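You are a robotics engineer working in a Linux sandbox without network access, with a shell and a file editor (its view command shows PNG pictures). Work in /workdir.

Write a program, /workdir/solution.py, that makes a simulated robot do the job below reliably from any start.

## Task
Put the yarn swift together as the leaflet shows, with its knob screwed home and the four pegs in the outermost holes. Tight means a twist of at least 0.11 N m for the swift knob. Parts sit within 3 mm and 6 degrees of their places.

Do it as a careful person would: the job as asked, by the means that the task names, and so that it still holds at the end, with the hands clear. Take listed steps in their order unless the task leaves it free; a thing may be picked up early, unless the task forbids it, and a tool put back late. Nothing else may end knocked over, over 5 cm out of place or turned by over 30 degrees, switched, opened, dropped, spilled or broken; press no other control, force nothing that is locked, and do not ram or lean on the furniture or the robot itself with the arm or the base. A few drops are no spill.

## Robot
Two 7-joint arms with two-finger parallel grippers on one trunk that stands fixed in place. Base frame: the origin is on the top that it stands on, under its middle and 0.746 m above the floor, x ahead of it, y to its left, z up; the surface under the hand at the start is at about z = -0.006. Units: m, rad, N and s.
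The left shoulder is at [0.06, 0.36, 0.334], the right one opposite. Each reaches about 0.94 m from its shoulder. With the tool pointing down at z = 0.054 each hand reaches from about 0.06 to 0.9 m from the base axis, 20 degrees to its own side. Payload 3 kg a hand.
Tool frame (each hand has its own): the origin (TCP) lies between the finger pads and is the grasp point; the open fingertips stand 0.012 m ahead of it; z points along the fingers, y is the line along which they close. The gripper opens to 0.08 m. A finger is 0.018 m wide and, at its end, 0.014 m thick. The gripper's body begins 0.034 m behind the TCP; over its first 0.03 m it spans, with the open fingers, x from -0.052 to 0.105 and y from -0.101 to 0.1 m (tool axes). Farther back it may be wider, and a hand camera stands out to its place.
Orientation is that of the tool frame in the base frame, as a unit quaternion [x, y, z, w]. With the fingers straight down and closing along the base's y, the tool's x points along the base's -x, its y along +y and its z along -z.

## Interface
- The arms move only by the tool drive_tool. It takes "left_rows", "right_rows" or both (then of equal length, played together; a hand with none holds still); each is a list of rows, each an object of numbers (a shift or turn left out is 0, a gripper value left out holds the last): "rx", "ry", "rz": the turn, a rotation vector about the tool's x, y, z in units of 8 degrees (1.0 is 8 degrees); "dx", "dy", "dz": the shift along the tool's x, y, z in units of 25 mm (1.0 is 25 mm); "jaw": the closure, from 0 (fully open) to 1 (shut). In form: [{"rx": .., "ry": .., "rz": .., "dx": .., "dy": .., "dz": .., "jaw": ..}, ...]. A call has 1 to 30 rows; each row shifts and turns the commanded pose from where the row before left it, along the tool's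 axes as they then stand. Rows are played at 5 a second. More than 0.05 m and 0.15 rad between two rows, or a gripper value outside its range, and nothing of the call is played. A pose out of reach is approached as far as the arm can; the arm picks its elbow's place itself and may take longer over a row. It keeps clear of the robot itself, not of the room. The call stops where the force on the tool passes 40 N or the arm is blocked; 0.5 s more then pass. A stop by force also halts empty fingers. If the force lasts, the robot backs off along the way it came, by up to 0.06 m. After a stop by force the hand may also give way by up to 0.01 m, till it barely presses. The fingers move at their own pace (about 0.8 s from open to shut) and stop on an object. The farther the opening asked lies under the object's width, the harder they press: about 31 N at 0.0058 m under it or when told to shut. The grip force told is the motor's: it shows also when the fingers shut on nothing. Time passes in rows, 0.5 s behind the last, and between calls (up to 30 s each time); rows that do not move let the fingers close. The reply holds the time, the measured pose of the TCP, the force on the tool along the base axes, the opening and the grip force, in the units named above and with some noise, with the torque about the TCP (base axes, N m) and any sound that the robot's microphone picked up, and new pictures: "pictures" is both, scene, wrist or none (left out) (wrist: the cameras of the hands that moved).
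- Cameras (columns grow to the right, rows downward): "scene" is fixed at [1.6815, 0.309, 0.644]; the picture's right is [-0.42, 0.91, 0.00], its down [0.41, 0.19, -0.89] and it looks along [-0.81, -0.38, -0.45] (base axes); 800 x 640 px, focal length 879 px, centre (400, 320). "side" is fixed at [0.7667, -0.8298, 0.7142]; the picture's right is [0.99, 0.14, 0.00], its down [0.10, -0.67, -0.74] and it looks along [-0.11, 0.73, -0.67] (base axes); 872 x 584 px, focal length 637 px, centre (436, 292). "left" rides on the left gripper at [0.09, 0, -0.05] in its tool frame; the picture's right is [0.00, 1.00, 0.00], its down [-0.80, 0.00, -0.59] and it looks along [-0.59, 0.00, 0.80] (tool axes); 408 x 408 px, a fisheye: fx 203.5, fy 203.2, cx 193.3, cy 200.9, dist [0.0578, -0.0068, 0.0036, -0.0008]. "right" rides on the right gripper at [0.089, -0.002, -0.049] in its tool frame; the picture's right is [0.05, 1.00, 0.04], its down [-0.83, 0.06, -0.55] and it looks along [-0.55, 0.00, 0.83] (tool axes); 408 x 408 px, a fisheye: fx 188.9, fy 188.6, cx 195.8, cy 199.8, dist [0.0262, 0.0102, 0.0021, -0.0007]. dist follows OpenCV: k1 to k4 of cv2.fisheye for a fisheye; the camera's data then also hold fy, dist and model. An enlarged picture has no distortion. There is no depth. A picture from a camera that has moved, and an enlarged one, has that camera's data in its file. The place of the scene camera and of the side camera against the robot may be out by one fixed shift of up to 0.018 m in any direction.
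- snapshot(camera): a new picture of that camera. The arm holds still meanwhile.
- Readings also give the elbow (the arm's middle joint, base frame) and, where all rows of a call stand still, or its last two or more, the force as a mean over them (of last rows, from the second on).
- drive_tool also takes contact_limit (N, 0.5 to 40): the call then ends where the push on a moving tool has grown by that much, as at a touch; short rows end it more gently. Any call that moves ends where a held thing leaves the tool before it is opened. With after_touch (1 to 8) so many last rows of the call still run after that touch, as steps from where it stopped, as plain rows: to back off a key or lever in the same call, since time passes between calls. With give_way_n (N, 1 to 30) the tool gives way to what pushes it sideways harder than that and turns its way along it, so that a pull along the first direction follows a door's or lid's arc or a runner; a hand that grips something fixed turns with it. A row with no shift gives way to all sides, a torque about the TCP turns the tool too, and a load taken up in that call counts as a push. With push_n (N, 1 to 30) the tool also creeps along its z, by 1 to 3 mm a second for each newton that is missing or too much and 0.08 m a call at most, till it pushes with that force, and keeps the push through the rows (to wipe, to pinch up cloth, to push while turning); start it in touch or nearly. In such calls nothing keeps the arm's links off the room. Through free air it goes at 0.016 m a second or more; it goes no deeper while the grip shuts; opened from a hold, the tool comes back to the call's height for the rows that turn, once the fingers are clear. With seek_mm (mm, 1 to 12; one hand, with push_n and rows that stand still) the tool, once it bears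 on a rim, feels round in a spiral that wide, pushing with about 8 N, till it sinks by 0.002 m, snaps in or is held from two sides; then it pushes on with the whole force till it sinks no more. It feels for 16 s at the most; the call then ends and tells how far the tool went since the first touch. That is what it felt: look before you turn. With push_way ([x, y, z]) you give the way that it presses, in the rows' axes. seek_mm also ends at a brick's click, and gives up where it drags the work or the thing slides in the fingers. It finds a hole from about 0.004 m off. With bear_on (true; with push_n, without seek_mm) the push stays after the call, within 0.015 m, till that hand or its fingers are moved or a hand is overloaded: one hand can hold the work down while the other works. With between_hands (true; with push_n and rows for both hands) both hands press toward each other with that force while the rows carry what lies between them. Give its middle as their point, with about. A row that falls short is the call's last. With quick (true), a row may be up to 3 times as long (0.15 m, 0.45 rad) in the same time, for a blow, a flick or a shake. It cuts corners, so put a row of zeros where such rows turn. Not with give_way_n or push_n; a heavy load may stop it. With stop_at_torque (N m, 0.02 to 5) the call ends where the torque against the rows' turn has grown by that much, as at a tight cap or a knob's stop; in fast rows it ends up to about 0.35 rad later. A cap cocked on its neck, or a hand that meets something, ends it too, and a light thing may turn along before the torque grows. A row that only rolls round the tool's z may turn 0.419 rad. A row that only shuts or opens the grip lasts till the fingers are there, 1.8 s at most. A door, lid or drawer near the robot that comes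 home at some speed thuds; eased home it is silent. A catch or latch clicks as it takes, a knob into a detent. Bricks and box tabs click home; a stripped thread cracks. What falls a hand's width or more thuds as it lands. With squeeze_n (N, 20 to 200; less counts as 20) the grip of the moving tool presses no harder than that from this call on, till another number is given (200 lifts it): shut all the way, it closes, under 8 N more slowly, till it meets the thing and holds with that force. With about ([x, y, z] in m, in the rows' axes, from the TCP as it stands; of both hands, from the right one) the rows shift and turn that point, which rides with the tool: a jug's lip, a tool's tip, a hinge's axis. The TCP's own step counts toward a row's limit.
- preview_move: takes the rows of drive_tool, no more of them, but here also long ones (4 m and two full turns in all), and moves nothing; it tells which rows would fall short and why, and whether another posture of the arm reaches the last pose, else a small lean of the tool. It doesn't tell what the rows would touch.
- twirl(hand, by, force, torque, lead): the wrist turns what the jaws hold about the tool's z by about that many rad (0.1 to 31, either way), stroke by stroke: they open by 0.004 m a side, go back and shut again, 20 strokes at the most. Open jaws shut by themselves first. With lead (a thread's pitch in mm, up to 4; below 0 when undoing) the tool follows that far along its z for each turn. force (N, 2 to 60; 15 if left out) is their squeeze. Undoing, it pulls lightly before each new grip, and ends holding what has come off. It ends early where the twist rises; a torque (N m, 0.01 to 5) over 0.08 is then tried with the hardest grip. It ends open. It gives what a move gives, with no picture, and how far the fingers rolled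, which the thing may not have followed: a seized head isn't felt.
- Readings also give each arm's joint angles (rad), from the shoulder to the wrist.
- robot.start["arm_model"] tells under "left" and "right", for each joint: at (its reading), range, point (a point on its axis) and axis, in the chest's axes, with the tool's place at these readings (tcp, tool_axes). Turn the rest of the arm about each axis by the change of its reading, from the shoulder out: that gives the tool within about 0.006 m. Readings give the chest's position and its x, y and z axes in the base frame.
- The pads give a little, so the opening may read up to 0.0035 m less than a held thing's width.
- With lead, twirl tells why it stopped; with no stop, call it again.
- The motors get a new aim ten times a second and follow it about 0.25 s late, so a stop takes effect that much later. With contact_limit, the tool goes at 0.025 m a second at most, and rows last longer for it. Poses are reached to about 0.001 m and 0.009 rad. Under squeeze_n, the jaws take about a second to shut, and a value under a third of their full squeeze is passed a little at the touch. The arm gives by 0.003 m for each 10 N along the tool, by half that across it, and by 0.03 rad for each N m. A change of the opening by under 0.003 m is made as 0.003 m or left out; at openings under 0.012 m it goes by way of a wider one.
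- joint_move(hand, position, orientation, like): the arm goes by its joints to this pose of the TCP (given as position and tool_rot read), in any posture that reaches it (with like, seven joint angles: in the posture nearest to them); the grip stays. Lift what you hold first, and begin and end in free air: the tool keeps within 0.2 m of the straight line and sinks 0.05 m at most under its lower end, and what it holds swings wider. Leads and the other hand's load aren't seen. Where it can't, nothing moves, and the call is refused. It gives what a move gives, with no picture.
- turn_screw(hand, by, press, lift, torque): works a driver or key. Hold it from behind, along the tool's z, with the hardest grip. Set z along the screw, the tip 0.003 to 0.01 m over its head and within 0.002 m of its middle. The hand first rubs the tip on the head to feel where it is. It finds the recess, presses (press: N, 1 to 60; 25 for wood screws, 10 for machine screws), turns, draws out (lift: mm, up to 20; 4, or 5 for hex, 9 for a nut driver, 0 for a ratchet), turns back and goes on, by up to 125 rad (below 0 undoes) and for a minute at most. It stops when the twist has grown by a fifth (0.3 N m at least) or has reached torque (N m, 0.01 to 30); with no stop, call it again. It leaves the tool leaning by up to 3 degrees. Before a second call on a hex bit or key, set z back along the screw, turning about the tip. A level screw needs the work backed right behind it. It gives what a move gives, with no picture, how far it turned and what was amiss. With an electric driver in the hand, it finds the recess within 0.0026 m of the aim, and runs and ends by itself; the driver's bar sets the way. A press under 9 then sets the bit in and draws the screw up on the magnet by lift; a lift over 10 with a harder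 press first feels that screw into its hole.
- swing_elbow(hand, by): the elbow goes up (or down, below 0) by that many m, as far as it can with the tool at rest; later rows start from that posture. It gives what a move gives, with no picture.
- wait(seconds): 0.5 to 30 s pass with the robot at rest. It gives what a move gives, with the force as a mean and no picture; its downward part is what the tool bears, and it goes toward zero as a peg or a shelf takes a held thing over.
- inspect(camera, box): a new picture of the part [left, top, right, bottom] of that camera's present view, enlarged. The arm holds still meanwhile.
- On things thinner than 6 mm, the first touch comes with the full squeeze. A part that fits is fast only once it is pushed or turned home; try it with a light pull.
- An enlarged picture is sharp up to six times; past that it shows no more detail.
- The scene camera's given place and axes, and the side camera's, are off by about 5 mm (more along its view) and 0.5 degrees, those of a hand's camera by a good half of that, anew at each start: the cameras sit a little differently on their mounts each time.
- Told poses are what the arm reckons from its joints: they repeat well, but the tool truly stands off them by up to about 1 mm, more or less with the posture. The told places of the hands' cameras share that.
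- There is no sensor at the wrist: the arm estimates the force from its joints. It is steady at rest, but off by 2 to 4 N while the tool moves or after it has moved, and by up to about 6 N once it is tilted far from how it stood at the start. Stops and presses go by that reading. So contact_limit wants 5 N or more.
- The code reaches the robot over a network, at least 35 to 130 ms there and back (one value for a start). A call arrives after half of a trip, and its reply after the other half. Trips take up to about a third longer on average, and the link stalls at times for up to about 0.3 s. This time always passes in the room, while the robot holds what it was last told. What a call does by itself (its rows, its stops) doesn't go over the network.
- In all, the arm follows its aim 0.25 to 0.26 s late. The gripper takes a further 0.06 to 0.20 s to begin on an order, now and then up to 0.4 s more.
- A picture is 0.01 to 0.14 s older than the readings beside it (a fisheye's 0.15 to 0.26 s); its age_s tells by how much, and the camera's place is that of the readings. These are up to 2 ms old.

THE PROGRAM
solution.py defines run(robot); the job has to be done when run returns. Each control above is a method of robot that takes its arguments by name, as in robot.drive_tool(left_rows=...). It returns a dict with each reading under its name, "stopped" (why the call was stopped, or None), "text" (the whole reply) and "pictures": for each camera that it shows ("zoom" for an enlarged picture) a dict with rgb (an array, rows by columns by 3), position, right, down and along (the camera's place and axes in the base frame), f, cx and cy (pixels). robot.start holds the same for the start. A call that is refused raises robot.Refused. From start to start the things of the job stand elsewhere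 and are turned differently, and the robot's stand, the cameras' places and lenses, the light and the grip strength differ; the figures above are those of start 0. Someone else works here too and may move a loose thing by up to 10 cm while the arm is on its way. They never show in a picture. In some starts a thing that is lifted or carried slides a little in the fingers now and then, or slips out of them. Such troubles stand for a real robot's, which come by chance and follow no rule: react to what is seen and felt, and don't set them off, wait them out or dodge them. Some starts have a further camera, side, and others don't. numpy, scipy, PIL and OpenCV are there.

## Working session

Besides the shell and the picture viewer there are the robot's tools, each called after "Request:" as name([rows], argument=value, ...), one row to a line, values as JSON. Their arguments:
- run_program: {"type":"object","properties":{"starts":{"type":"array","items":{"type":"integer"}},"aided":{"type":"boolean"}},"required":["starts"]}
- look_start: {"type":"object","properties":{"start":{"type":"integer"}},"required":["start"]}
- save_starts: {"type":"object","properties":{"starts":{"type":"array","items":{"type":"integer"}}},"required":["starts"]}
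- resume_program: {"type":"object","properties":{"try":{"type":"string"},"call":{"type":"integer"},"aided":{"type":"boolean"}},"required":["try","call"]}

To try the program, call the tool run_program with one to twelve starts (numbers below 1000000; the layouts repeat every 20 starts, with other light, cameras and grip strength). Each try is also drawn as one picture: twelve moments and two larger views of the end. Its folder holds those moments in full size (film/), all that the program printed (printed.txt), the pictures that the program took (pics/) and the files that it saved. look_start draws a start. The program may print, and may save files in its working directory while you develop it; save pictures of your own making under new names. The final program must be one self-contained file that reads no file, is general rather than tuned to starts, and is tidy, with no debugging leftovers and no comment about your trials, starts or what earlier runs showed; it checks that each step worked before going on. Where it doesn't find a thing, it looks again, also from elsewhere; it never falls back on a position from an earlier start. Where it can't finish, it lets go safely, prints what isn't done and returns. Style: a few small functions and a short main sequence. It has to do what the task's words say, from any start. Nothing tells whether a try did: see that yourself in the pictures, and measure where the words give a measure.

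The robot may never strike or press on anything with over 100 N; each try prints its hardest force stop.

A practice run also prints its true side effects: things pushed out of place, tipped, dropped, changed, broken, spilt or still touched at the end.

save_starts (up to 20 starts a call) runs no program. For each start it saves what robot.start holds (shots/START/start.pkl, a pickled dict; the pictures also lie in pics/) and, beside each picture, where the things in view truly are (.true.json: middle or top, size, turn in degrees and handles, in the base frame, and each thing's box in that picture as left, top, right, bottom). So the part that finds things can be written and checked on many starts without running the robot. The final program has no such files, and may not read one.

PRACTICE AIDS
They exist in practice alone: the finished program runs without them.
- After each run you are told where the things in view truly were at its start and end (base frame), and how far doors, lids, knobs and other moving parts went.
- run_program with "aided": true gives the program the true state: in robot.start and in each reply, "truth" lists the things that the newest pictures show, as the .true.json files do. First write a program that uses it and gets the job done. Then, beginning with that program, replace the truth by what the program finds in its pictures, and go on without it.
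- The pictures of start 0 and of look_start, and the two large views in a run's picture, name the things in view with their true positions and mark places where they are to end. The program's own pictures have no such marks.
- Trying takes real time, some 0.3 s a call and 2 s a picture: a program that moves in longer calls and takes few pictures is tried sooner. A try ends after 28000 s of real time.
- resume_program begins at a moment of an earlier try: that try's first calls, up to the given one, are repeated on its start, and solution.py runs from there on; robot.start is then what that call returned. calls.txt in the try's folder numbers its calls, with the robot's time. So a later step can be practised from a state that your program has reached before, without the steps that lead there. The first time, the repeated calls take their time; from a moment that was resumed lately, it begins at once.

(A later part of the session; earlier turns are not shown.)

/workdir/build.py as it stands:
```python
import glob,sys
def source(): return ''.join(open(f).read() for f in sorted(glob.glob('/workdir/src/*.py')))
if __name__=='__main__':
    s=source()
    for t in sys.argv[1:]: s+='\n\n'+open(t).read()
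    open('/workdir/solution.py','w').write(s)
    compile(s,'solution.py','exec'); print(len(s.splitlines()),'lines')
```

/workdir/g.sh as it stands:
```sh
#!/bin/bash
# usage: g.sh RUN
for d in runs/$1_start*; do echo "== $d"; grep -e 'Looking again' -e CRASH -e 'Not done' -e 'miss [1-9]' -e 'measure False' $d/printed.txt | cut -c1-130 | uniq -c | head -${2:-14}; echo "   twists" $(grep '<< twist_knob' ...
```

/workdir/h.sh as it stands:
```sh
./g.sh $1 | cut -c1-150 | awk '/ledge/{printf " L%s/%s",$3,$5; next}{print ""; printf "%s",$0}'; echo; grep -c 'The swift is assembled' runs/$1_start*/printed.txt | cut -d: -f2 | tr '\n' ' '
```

Request:
run_program(starts=[500,501,502,503,506,508,510,512,514,515,516,517])

```text
start 500: the program ran to its end; ended at 1163 s after 662 calls; force stops 0; side effects: none; picture: runs/043_start500/film.png
truly, at the start (base frame, m): cross foot middle [0.447, -0.185, 0.013], turned -129.0 degrees; turned spacer middle [0.733, -0.275, 0.021], turned -34.0 degrees; swift arm middle [0.564, -0.368, 0.01], turned -124.0 degrees; swift arm middle [0.863, -0.031, 0.01], turned -132.0 degrees; nylon ring middle [0.545, -0.32, 0.005], turned 88.0 degrees; skein peg middle [0.692, 0.08, 0.051], turned -75.0 degrees; skein peg middle [0.721, 0.113, 0.051], turned -178.0 degrees; skein peg middle [0.734, 0.168, 0.049], turned 22.0 degrees; skein peg middle [0.777, 0.18, 0.051], turned 50.0 degrees; swift knob middle [0.846, -0.138, 0.013], turned 166.0 degrees; yarn swift leaflet middle [0.38, 0.079, 0.126], turned 58.0 degrees; spindle foot middle [0.627, -0.119, 0.051], turned 50.0 degrees; green project board middle [0.653, -0.141, 0.006], turned 50.0 degrees
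truly, at the end (base frame, m): cross foot middle [0.623, -0.121, 0.013], turned -41.0 degrees; turned spacer middle [0.622, -0.121, 0.044], turned -38.0 degrees; swift arm middle [0.622, -0.121, 0.072], turned -132.0 degrees; swift arm middle [0.622, -0.121, 0.072], turned 140.0 degrees; nylon ring middle [0.623, -0.121, 0.085], turned -26.0 degrees; skein peg middle [0.733, -0.215, 0.113], turned -103.0 degrees; skein peg middle [0.72, -0.013, 0.113], turned 164.0 degrees; skein peg middle [0.511, -0.026, 0.114], turned -22.0 degrees; skein peg middle [0.524, -0.229, 0.113], turned 92.0 degrees; swift knob middle [0.623, -0.121, 0.101], turned 52.0 degrees; teal t-shirt middle [0.47, 0.511, 0.021], its own corners (two of the hem, then the upper outer ends) [[0.506, 0.457, -0.005], [0.541, 0.542, -0.005], [0.535, 0.582, -0.005], [0.451, 0.42, -0.005]], the middle of its top edge [0.408, 0.592, -0.005], 20% lying open

start 501: the program ran to its end; ended at 1268 s after 797 calls; force stops 0; side effects: none; picture: runs/043_start501/film.png
truly, at the start (base frame, m): cross foot middle [0.527, -0.37, 0.004], turned 77.0 degrees; turned spacer middle [0.754, -0.308, 0.02], turned -99.0 degrees; swift arm middle [0.824, -0.385, 0.009], turned -103.0 degrees; swift arm middle [0.907, 0.101, 0.009], turned -91.0 degrees; nylon ring middle [0.706, -0.355, 0.004], turned 56.0 degrees; skein peg middle [0.671, 0.112, 0.049], turned 88.0 degrees; skein peg middle [0.705, 0.156, 0.051], turned -54.0 degrees; skein peg middle [0.714, 0.199, 0.051], turned 78.0 degrees; skein peg middle [0.7, 0.248, 0.049], turned -28.0 degrees; swift knob middle [0.808, -0.023, 0.012], turned 155.0 degrees; yarn swift leaflet middle [0.392, -0.115, 0.125], turned 88.0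 degrees; spindle foot middle [0.733, -0.096, 0.05], turned 78.0 degrees; green project board middle [0.767, -0.103, 0.005], turned 78.0 degrees
truly, at the end (base frame, m): cross foot middle [0.736, -0.099, 0.012], turned -15.0 degrees; turned spacer middle [0.736, -0.099, 0.044], turned -148.0 degrees; swift arm middle [0.736, -0.099, 0.072], turned -106.0 degrees; swift arm middle [0.736, -0.099, 0.072], turned -16.0 degrees; nylon ring middle [0.736, -0.099, 0.085], turned 56.0 degrees; skein peg middle [0.694, -0.241, 0.114], turned 112.0 degrees; skein peg middle [0.877, -0.14, 0.115], turned -104.0 degrees; skein peg middle [0.594, -0.057, 0.114], turned 60.0 degrees; skein peg middle [0.778, 0.043, 0.114], turned -47.0 degrees; swift knob middle [0.736, -0.099, 0.102], turned 108.0 degrees; teal t-shirt middle [0.297, 0.384, 0.02], its own corners (two of the hem, then the upper outer ends) [[0.355, 0.353, -0.006], [0.344, 0.445, -0.006], [0.32, 0.477, -0.006], [0.323, 0.295, -0.006]], the middle of its top edge [0.203, 0.425, -0.006], 20% lying open
truly, parts that move: pink mailer right front ear turns from 90 (shut) to 0 (open) degrees: -0 at the start, -0 to -0 on the way, -0 at the end; pink mailer front wall turns from 90 (shut) to 0 (open) degrees: -0 at the start, -0 to -0 on the way, -0 at the end

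start 502: the program ran to its end; ended at 970 s after 613 calls; force stops 0; side effects: none; picture: runs/043_start502/film.png
truly, at the start (base frame, m): cross foot middle [0.375, -0.224, 0.018], turned -155.0 degrees; turned spacer middle [0.704, -0.281, 0.027], turned 148.0 degrees; swift arm middle [0.542, -0.37, 0.017], turned 42.0 degrees; swift arm middle [0.86, -0.04, 0.017], turned 55.0 degrees; nylon ring middle [0.42, -0.385, 0.012], turned 129.0 degrees; skein peg middle [0.66, 0.085, 0.056], turned -150.0 degrees; skein peg middle [0.705, 0.101, 0.058], turned -151.0 degrees; skein peg middle [0.732, 0.136, 0.058], turned 30.0 degrees; skein peg middle [0.759, 0.171, 0.058], turned 7.0 degrees; swift knob middle [0.745, -0.03, 0.019], turned -53.0 degrees; spindle foot middle [0.623, -0.137, 0.057], turned 53.0 degrees; green project board middle [0.65, -0.157, 0.013], turned 53.0 degrees; yarn swift leaflet middle [0.285, -0.009, 0.133], turned 56.0 degrees; teal t-shirt middle [0.434, 0.484, 0.028], its own corners (two of the hem, then the upper outer ends) [[0.473, 0.432, 0.002], [0.503, 0.519, 0.002], [0.495, 0.558, 0.001], [0.42, 0.392, 0.001]], the middle of its top edge [0.367, 0.561, 0.002], 20% lying open
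truly, at the end (base frame, m): cross foot middle [0.624, -0.132, 0.02], turned -39.0 degrees; turned spacer middle [0.623, -0.132, 0.051], turned -48.0 degrees; swift arm middle [0.624, -0.132, 0.079], turned 50.0 degrees; swift arm middle [0.623, -0.132, 0.079], turned 140.0 degrees; nylon ring middle [0.624, -0.132, 0.092], turned 156.0 degrees; skein peg middle [0.736, -0.225, 0.121], turned -138.0 degrees; skein peg middle [0.717, -0.018, 0.121], turned -153.0 degrees; skein peg middle [0.51, -0.038, 0.121], turned 58.0 degrees; skein peg middle [0.531, -0.244, 0.121], turned 18.0 degrees; swift knob middle [0.624, -0.132, 0.108], turned 140.0 degrees; teal t-shirt middle [0.434, 0.484, 0.028], its own corners (two of the hem, then the upper outer ends) [[0.473, 0.432, 0.002], [0.503, 0.519, 0.002], [0.495, 0.558, 0.001], [0.42, 0.392, 0.001]], the middle of its top edge [0.367, 0.561, 0.002], 20% lying open

start 503: the program ran to its end; ended at 1054 s after 633 calls; force stops 0; side effects: none; picture: runs/043_start503/film.png
truly, at the start (base frame, m): cross foot middle [0.356, -0.204, 0.011], turned 45.0 degrees; turned spacer middle [0.584, -0.348, 0.019], turned 52.0 degrees; swift arm middle [0.505, -0.389, 0.008], turned -112.0 degrees; swift arm middle [0.726, -0.023, 0.008], turned -115.0 degrees; nylon ring middle [0.384, -0.461, 0.003], turned 42.0 degrees; skein peg middle [0.548, 0.078, 0.049], turned 59.0 degrees; skein peg middle [0.57, 0.116, 0.049], turned 7.0 degrees; skein peg middle [0.593, 0.154, 0.049], turned 177.0 degrees; skein peg middle [0.615, 0.192, 0.049], turned -70.0 degrees; swift knob middle [0.61, -0.076, 0.01], turned 109.0 degrees; spindle foot middle [0.515, -0.131, 0.049], turned 59.0 degrees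; green project board middle [0.545, -0.149, 0.004], turned 59.0 degrees
truly, at the end (base frame, m): cross foot middle [0.516, -0.132, 0.011], turned 149.0 degrees; turned spacer middle [0.516, -0.132, 0.042], turned -139.0 degrees; swift arm middle [0.516, -0.132, 0.071], turned -123.0 degrees; swift arm middle [0.516, -0.132, 0.071], turned 147.0 degrees; nylon ring middle [0.515, -0.132, 0.083], turned 81.0 degrees; skein peg middle [0.639, -0.213, 0.112], turned 44.0 degrees; skein peg middle [0.392, -0.052, 0.112], turned 36.0 degrees; skein peg middle [0.596, -0.009, 0.112], turned -171.0 degrees; skein peg middle [0.435, -0.255, 0.112], turned -72.0 degrees; swift knob middle [0.516, -0.132, 0.1], turned 9.0 degrees; teal t-shirt middle [0.257, 0.464, 0.019], its own corners (two of the hem, then the upper outer ends) [[0.302, 0.417, -0.007], [0.322, 0.506, -0.007], [0.31, 0.545, -0.008], [0.253, 0.371, -0.008]], the middle of its top edge [0.182, 0.533, -0.007], 20% lying open

start 506: the program ran to its end; ended at 952 s after 595 calls; force stops 0; side effects: none; picture: runs/043_start506/film.png
truly, at the start (base frame, m): cross foot middle [0.428, -0.229, 0.011], turned -146.0 degrees; turned spacer middle [0.448, -0.483, 0.019], turned -96.0 degrees; swift arm middle [0.685, -0.37, 0.008], turned -127.0 degrees; swift arm middle [0.868, -0.079, 0.008], turned -123.0 degrees; nylon ring middle [0.423, -0.427, 0.003], turned 166.0 degrees; skein peg middle [0.698, 0.036, 0.049], turned -38.0 degrees; skein peg middle [0.726, 0.069, 0.049], turned 70.0 degrees; skein peg middle [0.754, 0.103, 0.049], turned -129.0 degrees; skein peg middle [0.782, 0.136, 0.049], turned 28.0 degrees; swift knob middle [0.773, -0.048, 0.01], turned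 -50.0 degrees; spindle foot middle [0.632, -0.163, 0.049], turned 50.0 degrees; green project board middle [0.658, -0.185, 0.004], turned 50.0 degrees; yarn swift leaflet middle [0.307, -0.01, 0.124], turned 61.0 degrees
truly, at the end (base frame, m): cross foot middle [0.632, -0.163, 0.011], turned -41.0 degrees; turned spacer middle [0.632, -0.163, 0.042], turned 88.0 degrees; swift arm middle [0.632, -0.164, 0.07], turned -132.0 degrees; swift arm middle [0.632, -0.163, 0.07], turned -42.0 degrees; nylon ring middle [0.632, -0.164, 0.083], turned -77.0 degrees; skein peg middle [0.534, -0.272, 0.111], turned -24.0 degrees; skein peg middle [0.74, -0.262, 0.111], turned 128.0 degrees; skein peg middle [0.73, -0.055, 0.111], turned -132.0 degrees; skein peg middle [0.523, -0.065, 0.111], turned 56.0 degrees; swift knob middle [0.632, -0.163, 0.099], turned -5.0 degrees; teal t-shirt middle [0.475, 0.466, 0.019], its own corners (two of the hem, then the upper outer ends) [[0.511, 0.412, -0.007], [0.545, 0.497, -0.007], [0.539, 0.538, -0.007], [0.455, 0.375, -0.007]], the middle of its top edge [0.412, 0.547, -0.007], 20% lying open

start 508: the program ran to its end; ended at 900 s after 569 calls; force stops 0; side effects: none; picture: runs/043_start508/film.png
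truly, at the start (base frame, m): cross foot middle [0.332, -0.103, 0.012], turned 23.0 degrees; turned spacer middle [0.307, -0.31, 0.02], turned -101.0 degrees; swift arm middle [0.644, -0.207, 0.009], turned -127.0 degrees; swift arm middle [0.776, 0.043, 0.009], turned -136.0 degrees; nylon ring middle [0.508, -0.275, 0.004], turned 47.0 degrees; skein peg middle [0.604, 0.155, 0.051], turned -77.0 degrees; skein peg middle [0.616, 0.209, 0.049], turned 148.0 degrees; skein peg middle [0.662, 0.223, 0.051], turned -139.0 degrees; skein peg middle [0.666, 0.265, 0.049], turned 152.0 degrees; swift knob middle [0.726, 0.082, 0.012], turned 147.0 degrees; yarn swift leaflet middle [0.301, 0.182, 0.125], turned 44.0 degrees; spindle foot middle [0.537, -0.046, 0.05], turned 50.0 degrees; green project board middle [0.563, -0.068, 0.005], turned 50.0 degrees
truly, at the end (base frame, m): cross foot middle [0.536, -0.047, 0.012], turned -41.0 degrees; turned spacer middle [0.536, -0.047, 0.044], turned 18.0 degrees; swift arm middle [0.535, -0.047, 0.072], turned -133.0 degrees; swift arm middle [0.535, -0.047, 0.072], turned -43.0 degrees; nylon ring middle [0.536, -0.047, 0.085], turned 165.0 degrees; skein peg middle [0.435, -0.156, 0.114], turned -93.0 degrees; skein peg middle [0.636, 0.062, 0.114], turned 132.0 degrees; skein peg middle [0.427, 0.054, 0.114], turned 114.0 degrees; skein peg middle [0.644, -0.147, 0.114], turned 165.0 degrees; swift knob middle [0.536, -0.047, 0.102], turned -49.0 degrees; teal t-shirt middle [0.383, 0.584, 0.02], its own corners (two of the hem, then the upper outer ends) [[0.419, 0.53, -0.006], [0.454, 0.615, -0.006], [0.448, 0.655, -0.007], [0.363, 0.493, -0.007]], the middle of its top edge [0.321, 0.665, -0.006], 20% lying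 open

start 510: the program ran to its end; ended at 1061 s after 621 calls; force stops 0; side effects: none; picture: runs/043_start510/film.png
truly, at the start (base frame, m): cross foot middle [0.357, -0.241, 0.011], turned -158.0 degrees; turned spacer middle [0.502, -0.378, 0.02], turned 91.0 degrees; swift arm middle [0.659, -0.325, 0.01], turned 46.0 degrees; swift arm middle [0.839, -0.064, 0.01], turned -135.0 degrees; nylon ring middle [0.429, -0.454, 0.005], turned 31.0 degrees; skein peg middle [0.694, 0.05, 0.05], turned 47.0 degrees; skein peg middle [0.723, 0.082, 0.05], turned 48.0 degrees; skein peg middle [0.751, 0.114, 0.05], turned 61.0 degrees; skein peg middle [0.78, 0.146, 0.05], turned 55.0 degrees; swift knob middle [0.748, 0.002, 0.012], turned -117.0 degrees; yarn swift leaflet middle [0.339, 0.033, 0.126], turned 47.0 degrees; spindle foot middle [0.624, -0.142, 0.049], turned 48.0 degrees; green project board middle [0.649, -0.164, 0.006], turned 48.0 degrees
truly, at the end (base frame, m): cross foot middle [0.625, -0.142, 0.013], turned -42.0 degrees; turned spacer middle [0.625, -0.142, 0.043], turned 120.0 degrees; swift arm middle [0.626, -0.142, 0.07], turned 47.0 degrees; swift arm middle [0.625, -0.142, 0.07], turned -43.0 degrees; nylon ring middle [0.625, -0.142, 0.083], turned -1.0 degrees; skein peg middle [0.729, -0.24, 0.111], turned 61.0 degrees; skein peg middle [0.521, -0.044, 0.111], turned -87.0 degrees; skein peg middle [0.723, -0.038, 0.111], turned 61.0 degrees; skein peg middle [0.528, -0.245, 0.112], turned 86.0 degrees; swift knob middle [0.625, -0.142, 0.099], turned -12.0 degrees; teal t-shirt middle [0.486, 0.493, 0.021], its own corners (two of the hem, then the upper outer ends) [[0.52, 0.438, -0.005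], [0.557, 0.522, -0.005], [0.553, 0.562, -0.005], [0.464, 0.403, -0.005]], the middle of its top edge [0.425, 0.575, -0.005], 20% lying open

start 512: the program ran to its end; ended at 1120 s after 668 calls; force stops 0; side effects: none; picture: runs/043_start512/film.png
truly, at the start (base frame, m): cross foot middle [0.412, -0.13, 0.014], turned -176.0 degrees; turned spacer middle [0.407, -0.374, 0.023], turned 135.0 degrees; swift arm middle [0.562, -0.369, 0.013], turned -129.0 degrees; swift arm middle [0.858, -0.03, 0.013], turned -124.0 degrees; nylon ring middle [0.622, -0.407, 0.005], turned 77.0 degrees; skein peg middle [0.68, 0.071, 0.053], turned -142.0 degrees; skein peg middle [0.708, 0.103, 0.053], turned 49.0 degrees; skein peg middle [0.736, 0.135, 0.053], turned -114.0 degrees; skein peg middle [0.742, 0.176, 0.051], turned -174.0 degrees; swift knob middle [0.755, -0.037, 0.015], turned 55.0 degrees; yarn swift leaflet middle [0.285, 0.03, 0.129], turned 49.0 degrees; spindle foot middle [0.612, -0.122, 0.052], turned 49.0 degrees; green project board middle [0.637, -0.144, 0.009], turned 49.0 degrees
truly, at the end (base frame, m): cross foot middle [0.613, -0.123, 0.016], turned -44.0 degrees; turned spacer middle [0.614, -0.123, 0.046], turned 64.0 degrees; swift arm middle [0.614, -0.123, 0.074], turned -136.0 degrees; swift arm middle [0.613, -0.123, 0.074], turned -46.0 degrees; nylon ring middle [0.613, -0.123, 0.086], turned -117.0 degrees; skein peg middle [0.711, -0.226, 0.114], turned -129.0 degrees; skein peg middle [0.716, -0.024, 0.114], turned 42.0 degrees; skein peg middle [0.515, -0.02, 0.114], turned -75.0 degrees; skein peg middle [0.511, -0.222, 0.114], turned -179.0 degrees; swift knob middle [0.613, -0.123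, 0.102], turned -115.0 degrees; teal t-shirt middle [0.466, 0.511, 0.025], its own corners (two of the hem, then the upper outer ends) [[0.501, 0.456, -0.002], [0.537, 0.541, -0.002], [0.532, 0.581, -0.002], [0.445, 0.42, -0.002]], the middle of its top edge [0.405, 0.593, -0.001], 20% lying open

start 514: the program ran to its end; ended at 1120 s after 694 calls; force stops 0; side effects: none; picture: runs/043_start514/film.png
truly, at the start (base frame, m): cross foot middle [0.394, -0.165, 0.008], turned 75.0 degrees; turned spacer middle [0.449, -0.296, 0.017], turned -131.0 degrees; swift arm middle [0.58, -0.269, 0.007], turned -119.0 degrees; swift arm middle [0.814, -0.008, 0.007], turned -128.0 degrees; nylon ring middle [0.441, -0.403, 0.003], turned -165.0 degrees; skein peg middle [0.675, 0.098, 0.046], turned 53.0 degrees; skein peg middle [0.699, 0.132, 0.046], turned 53.0 degrees; skein peg middle [0.724, 0.165, 0.046], turned 53.0 degrees; skein peg middle [0.749, 0.199, 0.046], turned 47.0 degrees; swift knob middle [0.716, 0.04, 0.01], turned 131.0 degrees; spindle foot middle [0.623, -0.095, 0.046], turned 53.0 degrees; green project board middle [0.649, -0.114, 0.004], turned 53.0 degrees; yarn swift leaflet middle [0.325, 0.053, 0.124], turned 51.0 degrees
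truly, at the end (base frame, m): cross foot middle [0.621, -0.096, 0.01], turned 138.0 degrees; turned spacer middle [0.622, -0.096, 0.04], turned -123.0 degrees; swift arm middle [0.622, -0.097, 0.067], turned -132.0 degrees; swift arm middle [0.622, -0.097, 0.067], turned -43.0 degrees; nylon ring middle [0.621, -0.096, 0.079], turned -103.0 degrees; skein peg middle [0.722, -0.192, 0.106], turned 62.0 degrees; skein peg middle [0.714, 0.007, 0.106], turned 47.0 degrees; skein peg middle [0.521, -0.001, 0.106], turned 17.0 degrees; skein peg middle [0.529, -0.2, 0.106], turned 85.0 degrees; swift knob middle [0.621, -0.096, 0.094], turned 89.0 degrees; teal t-shirt middle [0.427, 0.526, 0.019], its own corners (two of the hem, then the upper outer ends) [[0.467, 0.474, -0.007], [0.496, 0.561, -0.007], [0.488, 0.6, -0.007], [0.414, 0.434, -0.007]], the middle of its top edge [0.36, 0.602, -0.007], 20% lying open

start 515: the program ran to its end; ended at 1072 s after 628 calls; force stops 0; side effects: none; picture: runs/043_start515/film.png
truly, at the start (base frame, m): cross foot middle [0.467, -0.126, 0.018], turned -138.0 degrees; turned spacer middle [0.693, -0.286, 0.026], turned -14.0 degrees; swift arm middle [0.619, -0.289, 0.015], turned -126.0 degrees; swift arm middle [0.827, 0.033, 0.015], turned 49.0 degrees; nylon ring middle [0.469, -0.28, 0.01], turned 1.0 degrees; skein peg middle [0.662, 0.143, 0.056], turned 140.0 degrees; skein peg middle [0.685, 0.18, 0.056], turned 107.0 degrees; skein peg middle [0.681, 0.224, 0.054], turned -108.0 degrees; skein peg middle [0.707, 0.26, 0.054], turned 131.0 degrees; swift knob middle [0.806, -0.086, 0.017], turned 12.0 degrees; spindle foot middle [0.626, -0.063, 0.055], turned 58.0 degrees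; green project board middle [0.655, -0.081, 0.011], turned 58.0 degrees; yarn swift leaflet middle [0.303, 0.052, 0.131], turned 61.0 degrees
truly, at the end (base frame, m): cross foot middle [0.626, -0.064, 0.018], turned 143.0 degrees; turned spacer middle [0.627, -0.064, 0.049], turned 160.0 degrees; swift arm middle [0.627, -0.065, 0.077], turned -128.0 degrees; swift arm middle [0.626, -0.065, 0.077], turned 143.0 degrees; nylon ring middle [0.626, -0.064, 0.09], turned 10.0 degrees; skein peg middle [0.742, -0.153, 0.118], turned 149.0 degrees; skein peg middle [0.511, 0.024, 0.118], turned 104.0 degrees; skein peg middle [0.717, 0.05, 0.118], turned -113.0 degrees; skein peg middle [0.537, -0.179, 0.118], turned 155.0 degrees; swift knob middle [0.626, -0.064, 0.106], turned 172.0 degrees; teal t-shirt middle [0.38, 0.538, 0.026], its own corners (two of the hem, then the upper outer ends) [[0.424, 0.489, 0.0], [0.445, 0.579, 0.0], [0.434, 0.617, 0.0], [0.374, 0.445, 0.0]], the middle of its top edge [0.306, 0.608, 0.0], 20% lying open

start 516: the program ran to its end; ended at 1025 s after 573 calls; force stops 0; side effects: none; picture: runs/043_start516/film.png
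truly, at the start (base frame, m): cross foot middle [0.458, -0.211, 0.013], turned 97.0 degrees; turned spacer middle [0.42, -0.449, 0.021], turned -137.0 degrees; swift arm middle [0.66, -0.298, 0.01], turned -148.0 degrees; swift arm middle [0.845, -0.06, 0.01], turned 49.0 degrees; nylon ring middle [0.428, -0.366, 0.006], turned -58.0 degrees; skein peg middle [0.68, 0.06, 0.05], turned 140.0 degrees; skein peg middle [0.684, 0.104, 0.048], turned -96.0 degrees; skein peg middle [0.731, 0.129, 0.05], turned 50.0 degrees; skein peg middle [0.756, 0.164, 0.05], turned 54.0 degrees; swift knob middle [0.816, -0.16, 0.013], turned 131.0 degrees; yarn swift leaflet middle [0.306, 0.004, 0.127], turned 56.0 degrees; spindle foot middle [0.629, -0.138, 0.05], turned 54.0 degrees; green project board middle [0.656, -0.158, 0.007], turned 54.0 degrees; teal t-shirt middle [0.428, 0.48, 0.022], its own corners (two of the hem, then the upper outer ends) [[0.469, 0.428, -0.004], [0.497, 0.515, -0.004], [0.488, 0.555, -0.005], [0.416, 0.387, -0.005]], the middle of its top edge [0.361, 0.555, -0.004], 20% lying open
truly, at the end (base frame, m): cross foot middle [0.631, -0.141, 0.013], turned 140.0 degrees; turned spacer middle [0.631, -0.141, 0.044], turned -67.0 degrees; swift arm middle [0.631, -0.141, 0.071], turned -132.0 degrees; swift arm middle [0.631, -0.141, 0.071], turned 138.0 degrees; nylon ring middle [0.631, -0.141, 0.084], turned -5.0 degrees; skein peg middle [0.536, -0.248, 0.112], turned 120.0 degrees; skein peg middle [0.738, -0.236, 0.112], turned -42.0 degrees; skein peg middle [0.524, -0.046, 0.112], turned -91.0 degrees; skein peg middle [0.726, -0.034, 0.112], turned 47.0 degrees; swift knob middle [0.631, -0.141, 0.1], turned 68.0 degrees; teal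 t-shirt middle [0.428, 0.48, 0.022], its own corners (two of the hem, then the upper outer ends) [[0.469, 0.428, -0.004], [0.497, 0.515, -0.004], [0.488, 0.555, -0.005], [0.416, 0.387, -0.005]], the middle of its top edge [0.361, 0.555, -0.004], 20% lying open

start 517: the program ran to its end; ended at 1063 s after 634 calls; force stops 0; side effects: none; picture: runs/043_start517/film.png
truly, at the start (base frame, m): cross foot middle [0.306, -0.243, 0.015], turned -130.0 degrees; turned spacer middle [0.727, -0.305, 0.018], turned 16.0 degrees; swift arm middle [0.495, -0.368, 0.016], turned 91.0 degrees; swift arm middle [0.839, -0.041, 0.016], turned -137.0 degrees; nylon ring middle [0.405, -0.296, 0.011], turned -124.0 degrees; skein peg middle [0.689, 0.067, 0.055], turned 7.0 degrees; skein peg middle [0.718, 0.097, 0.055], turned 133.0 degrees; skein peg middle [0.747, 0.127, 0.055], turned -132.0 degrees; skein peg middle [0.776, 0.158, 0.055], turned -125.0 degrees; swift knob middle [0.778, -0.232, 0.015], turned 0.0 degrees; yarn swift leaflet middle [0.341, 0.089, 0.132], turned 40.0 degrees; spindle foot middle [0.613, -0.119, 0.054], turned 46.0 degrees; green project board middle [0.637, -0.142, 0.012], turned 46.0 degrees
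truly, at the end (base frame, m): cross foot middle [0.614, -0.121, 0.018], turned 135.0 degrees; turned spacer middle [0.614, -0.121, 0.048], turned 14.0 degrees; swift arm middle [0.614, -0.121, 0.075], turned 44.0 degrees; swift arm middle [0.614, -0.121, 0.075], turned 134.0 degrees; nylon ring middle [0.614, -0.121, 0.087], turned -141.0 degrees; skein peg middle [0.71, -0.222, 0.115], turned 19.0 degrees; skein peg middle [0.715, -0.023, 0.115], turned 131.0 degrees; skein peg middle [0.517, -0.02, 0.115], turned -88.0 degrees; skein peg middle [0.513, -0.217, 0.115], turned -82.0 degrees; swift knob middle [0.614, -0.121, 0.103], turned 141.0 degrees; teal t-shirt middle [0.497, 0.521, 0.028], its own corners (two of the hem, then the upper outer ends) [[0.53, 0.464, 0.001], [0.57, 0.547, 0.001], [0.567, 0.587, 0.001], [0.472, 0.431, 0.001]], the middle of its top edge [0.44, 0.605, 0.002], 20% lying open
```

```bash
cd /workdir && cp -r src src_043 && ./h.sh 043; echo; python build.py && awk 'length>100' solution.py | wc -l; python -m pyflakes solution.py 2>&1 | head -3; grep -n 'print(\|open(\|pickle\|truth' solution.py; sed -n 1,40p solution.py; grep -n '#' solution.py | grep -v '^[0-9]*:# ----'
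```

```text
== runs/043_start500
   twists 0.15 0.16 0.19 0.4
== runs/043_start501
      1 Looking again, as the right camera does not make out its fingers.
      1 Looking again, as the upper arm had to be drawn nearer.
      1 Looking again, as the knob slipped out of the fingers.
      1 Looking again, as the upper arm had to be drawn nearer.
      1   #10 measure False 0.38 cross foot [ 720.8 -155.7  119.6] tilt [-1.   0.3] yaw 165.5 d [-1.42 -4.96 -3.39] r [-0.12 -0.79 -2.84] L16/1 L16/2 L16/3 L16/4 L16/5
      1 Looking again, as the upper arm keeps catching.
   twists 0.08 0.12 0.18 0.18 0.2 0.55
== runs/043_start502 L16/1 L16/2 L16/3
   twists 0.19 0.14 0.2 0.18 0.45
== runs/043_start503
      1   #0 measure False 0.04 knob [608.9 -75.6  -0.1] tilt [-2.4  0.4] yaw 59.1 d [-2.27  0.88  1.71] r [-0.39 -2.4  -0.52]
      1 Looking again, as the knob is not where it was.
   twists 0.13 0.19 0.2 0.42
== runs/043_start506 L25/1
   twists 0.1 -0.04 0.08 0.17 0.18 0.2 0.45
== runs/043_start508 L16/1
   twists 0.13 0.15 0.23 0.17 0.26
== runs/043_start510
   twists 0.08 0.11 0.18 0.2 0.24 0.41
== runs/043_start512
      1 Looking again, as the spacer slipped out of the fingers. L24/1
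   twists 0.09 0.15 0.15 0.19 0.21 0.43
== runs/043_start514 L15/1 L15/2
   twists 0.07 0.15 0.17 0.1 0.59
== runs/043_start515
   twists 0.1 0.0 0.11 0.02 0.18 0.2 0.11 0.58
== runs/043_start516
   twists 0.09 0.06 0.09 0.06 0.14 0.2 0.16 0.45
== runs/043_start517
   twists 0.13 0.16 0.14 0.17 0.26 0.26
1 1 1 1 1 1 1 1 1 1 1 1 
1948 lines
0
python3.13: No module named pyflakes
1939:            print("The swift is assembled, with its knob tight and four pegs in the outer holes.")
1942:            print(f"Looking again, as {trouble}.")
1947:        print("Not done:", ", ".join(undone or ["the last check"]))
"""Assemble the yarn swift: feet, spacer, arms, ring, knob and four pegs.

Every part is found by fitting its edges to pictures of the hand cameras, is measured
again in the fingers, is lowered into place by touch and is then checked by sight.
"""
import itertools
from collections import namedtuple
from contextlib import suppress

import cv2
import numpy as np
from numpy.linalg import inv, norm
from scipy import fft, ndimage
from scipy.spatial import KDTree
from scipy.spatial.transform import Rotation

MM = 0.001
DEG = np.pi / 180
X, Y, Z = np.eye(3)
RANDOM = np.random.default_rng(0)


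# ---------------------------------------------------------------- poses (4 x 4 matrices)

def shift(vector):
    pose = np.eye(4)
    pose[:3, 3] = vector
    return pose


def turn(rotvec):
    pose = np.eye(4)
    pose[:3, :3] = cv2.Rodrigues(np.asarray(rotvec, float))[0]
    return pose


def turn_about(point, rotvec):
    return shift(point) @ turn(rotvec) @ shift(-np.asarray(point))


237:# period: the turn about z that leaves it alike (0: round); marks: (x, z, radius) of the
238:# spots that are enlarged to measure it; width and grips: the width between the fingers and
239:# the (x, z, cost) of grasp points; seat: its height in the swift; ledges: the heights above its
240:# seat at which it meets the spindle, a lap or a hole.
```

```bash
cd /workdir && wc -l solution.py && md5sum solution.py && python -c "import ast,sys;ast.parse(open('solution.py').read());print('ok')" && grep -n "print(" solution.py && grep -n "open(" solution.py; sed -n 1,40p solution.py
```

```text
1948 solution.py
4e071b0a8219f4961fcae4e939776e9f  solution.py
ok
1939:            print("The swift is assembled, with its knob tight and four pegs in the outer holes.")
1942:            print(f"Looking again, as {trouble}.")
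1947:        print("Not done:", ", ".join(undone or ["the last check"]))
"""Assemble the yarn swift: feet, spacer, arms, ring, knob and four pegs.

Every part is found by fitting its edges to pictures of the hand cameras, is measured
again in the fingers, is lowered into place by touch and is then checked by sight.
"""
import itertools
from collections import namedtuple
from contextlib import suppress

import cv2
import numpy as np
from numpy.linalg import inv, norm
from scipy import fft, ndimage
from scipy.spatial import KDTree
from scipy.spatial.transform import Rotation

MM = 0.001
DEG = np.pi / 180
X, Y, Z = np.eye(3)
RANDOM = np.random.default_rng(0)


# ---------------------------------------------------------------- poses (4 x 4 matrices)

def shift(vector):
    pose = np.eye(4)
    pose[:3, 3] = vector
    return pose


def turn(rotvec):
    pose = np.eye(4)
    pose[:3, :3] = cv2.Rodrigues(np.asarray(rotvec, float))[0]
    return pose


def turn_about(point, rotvec):
    return shift(point) @ turn(rotvec) @ shift(-np.asarray(point))
```

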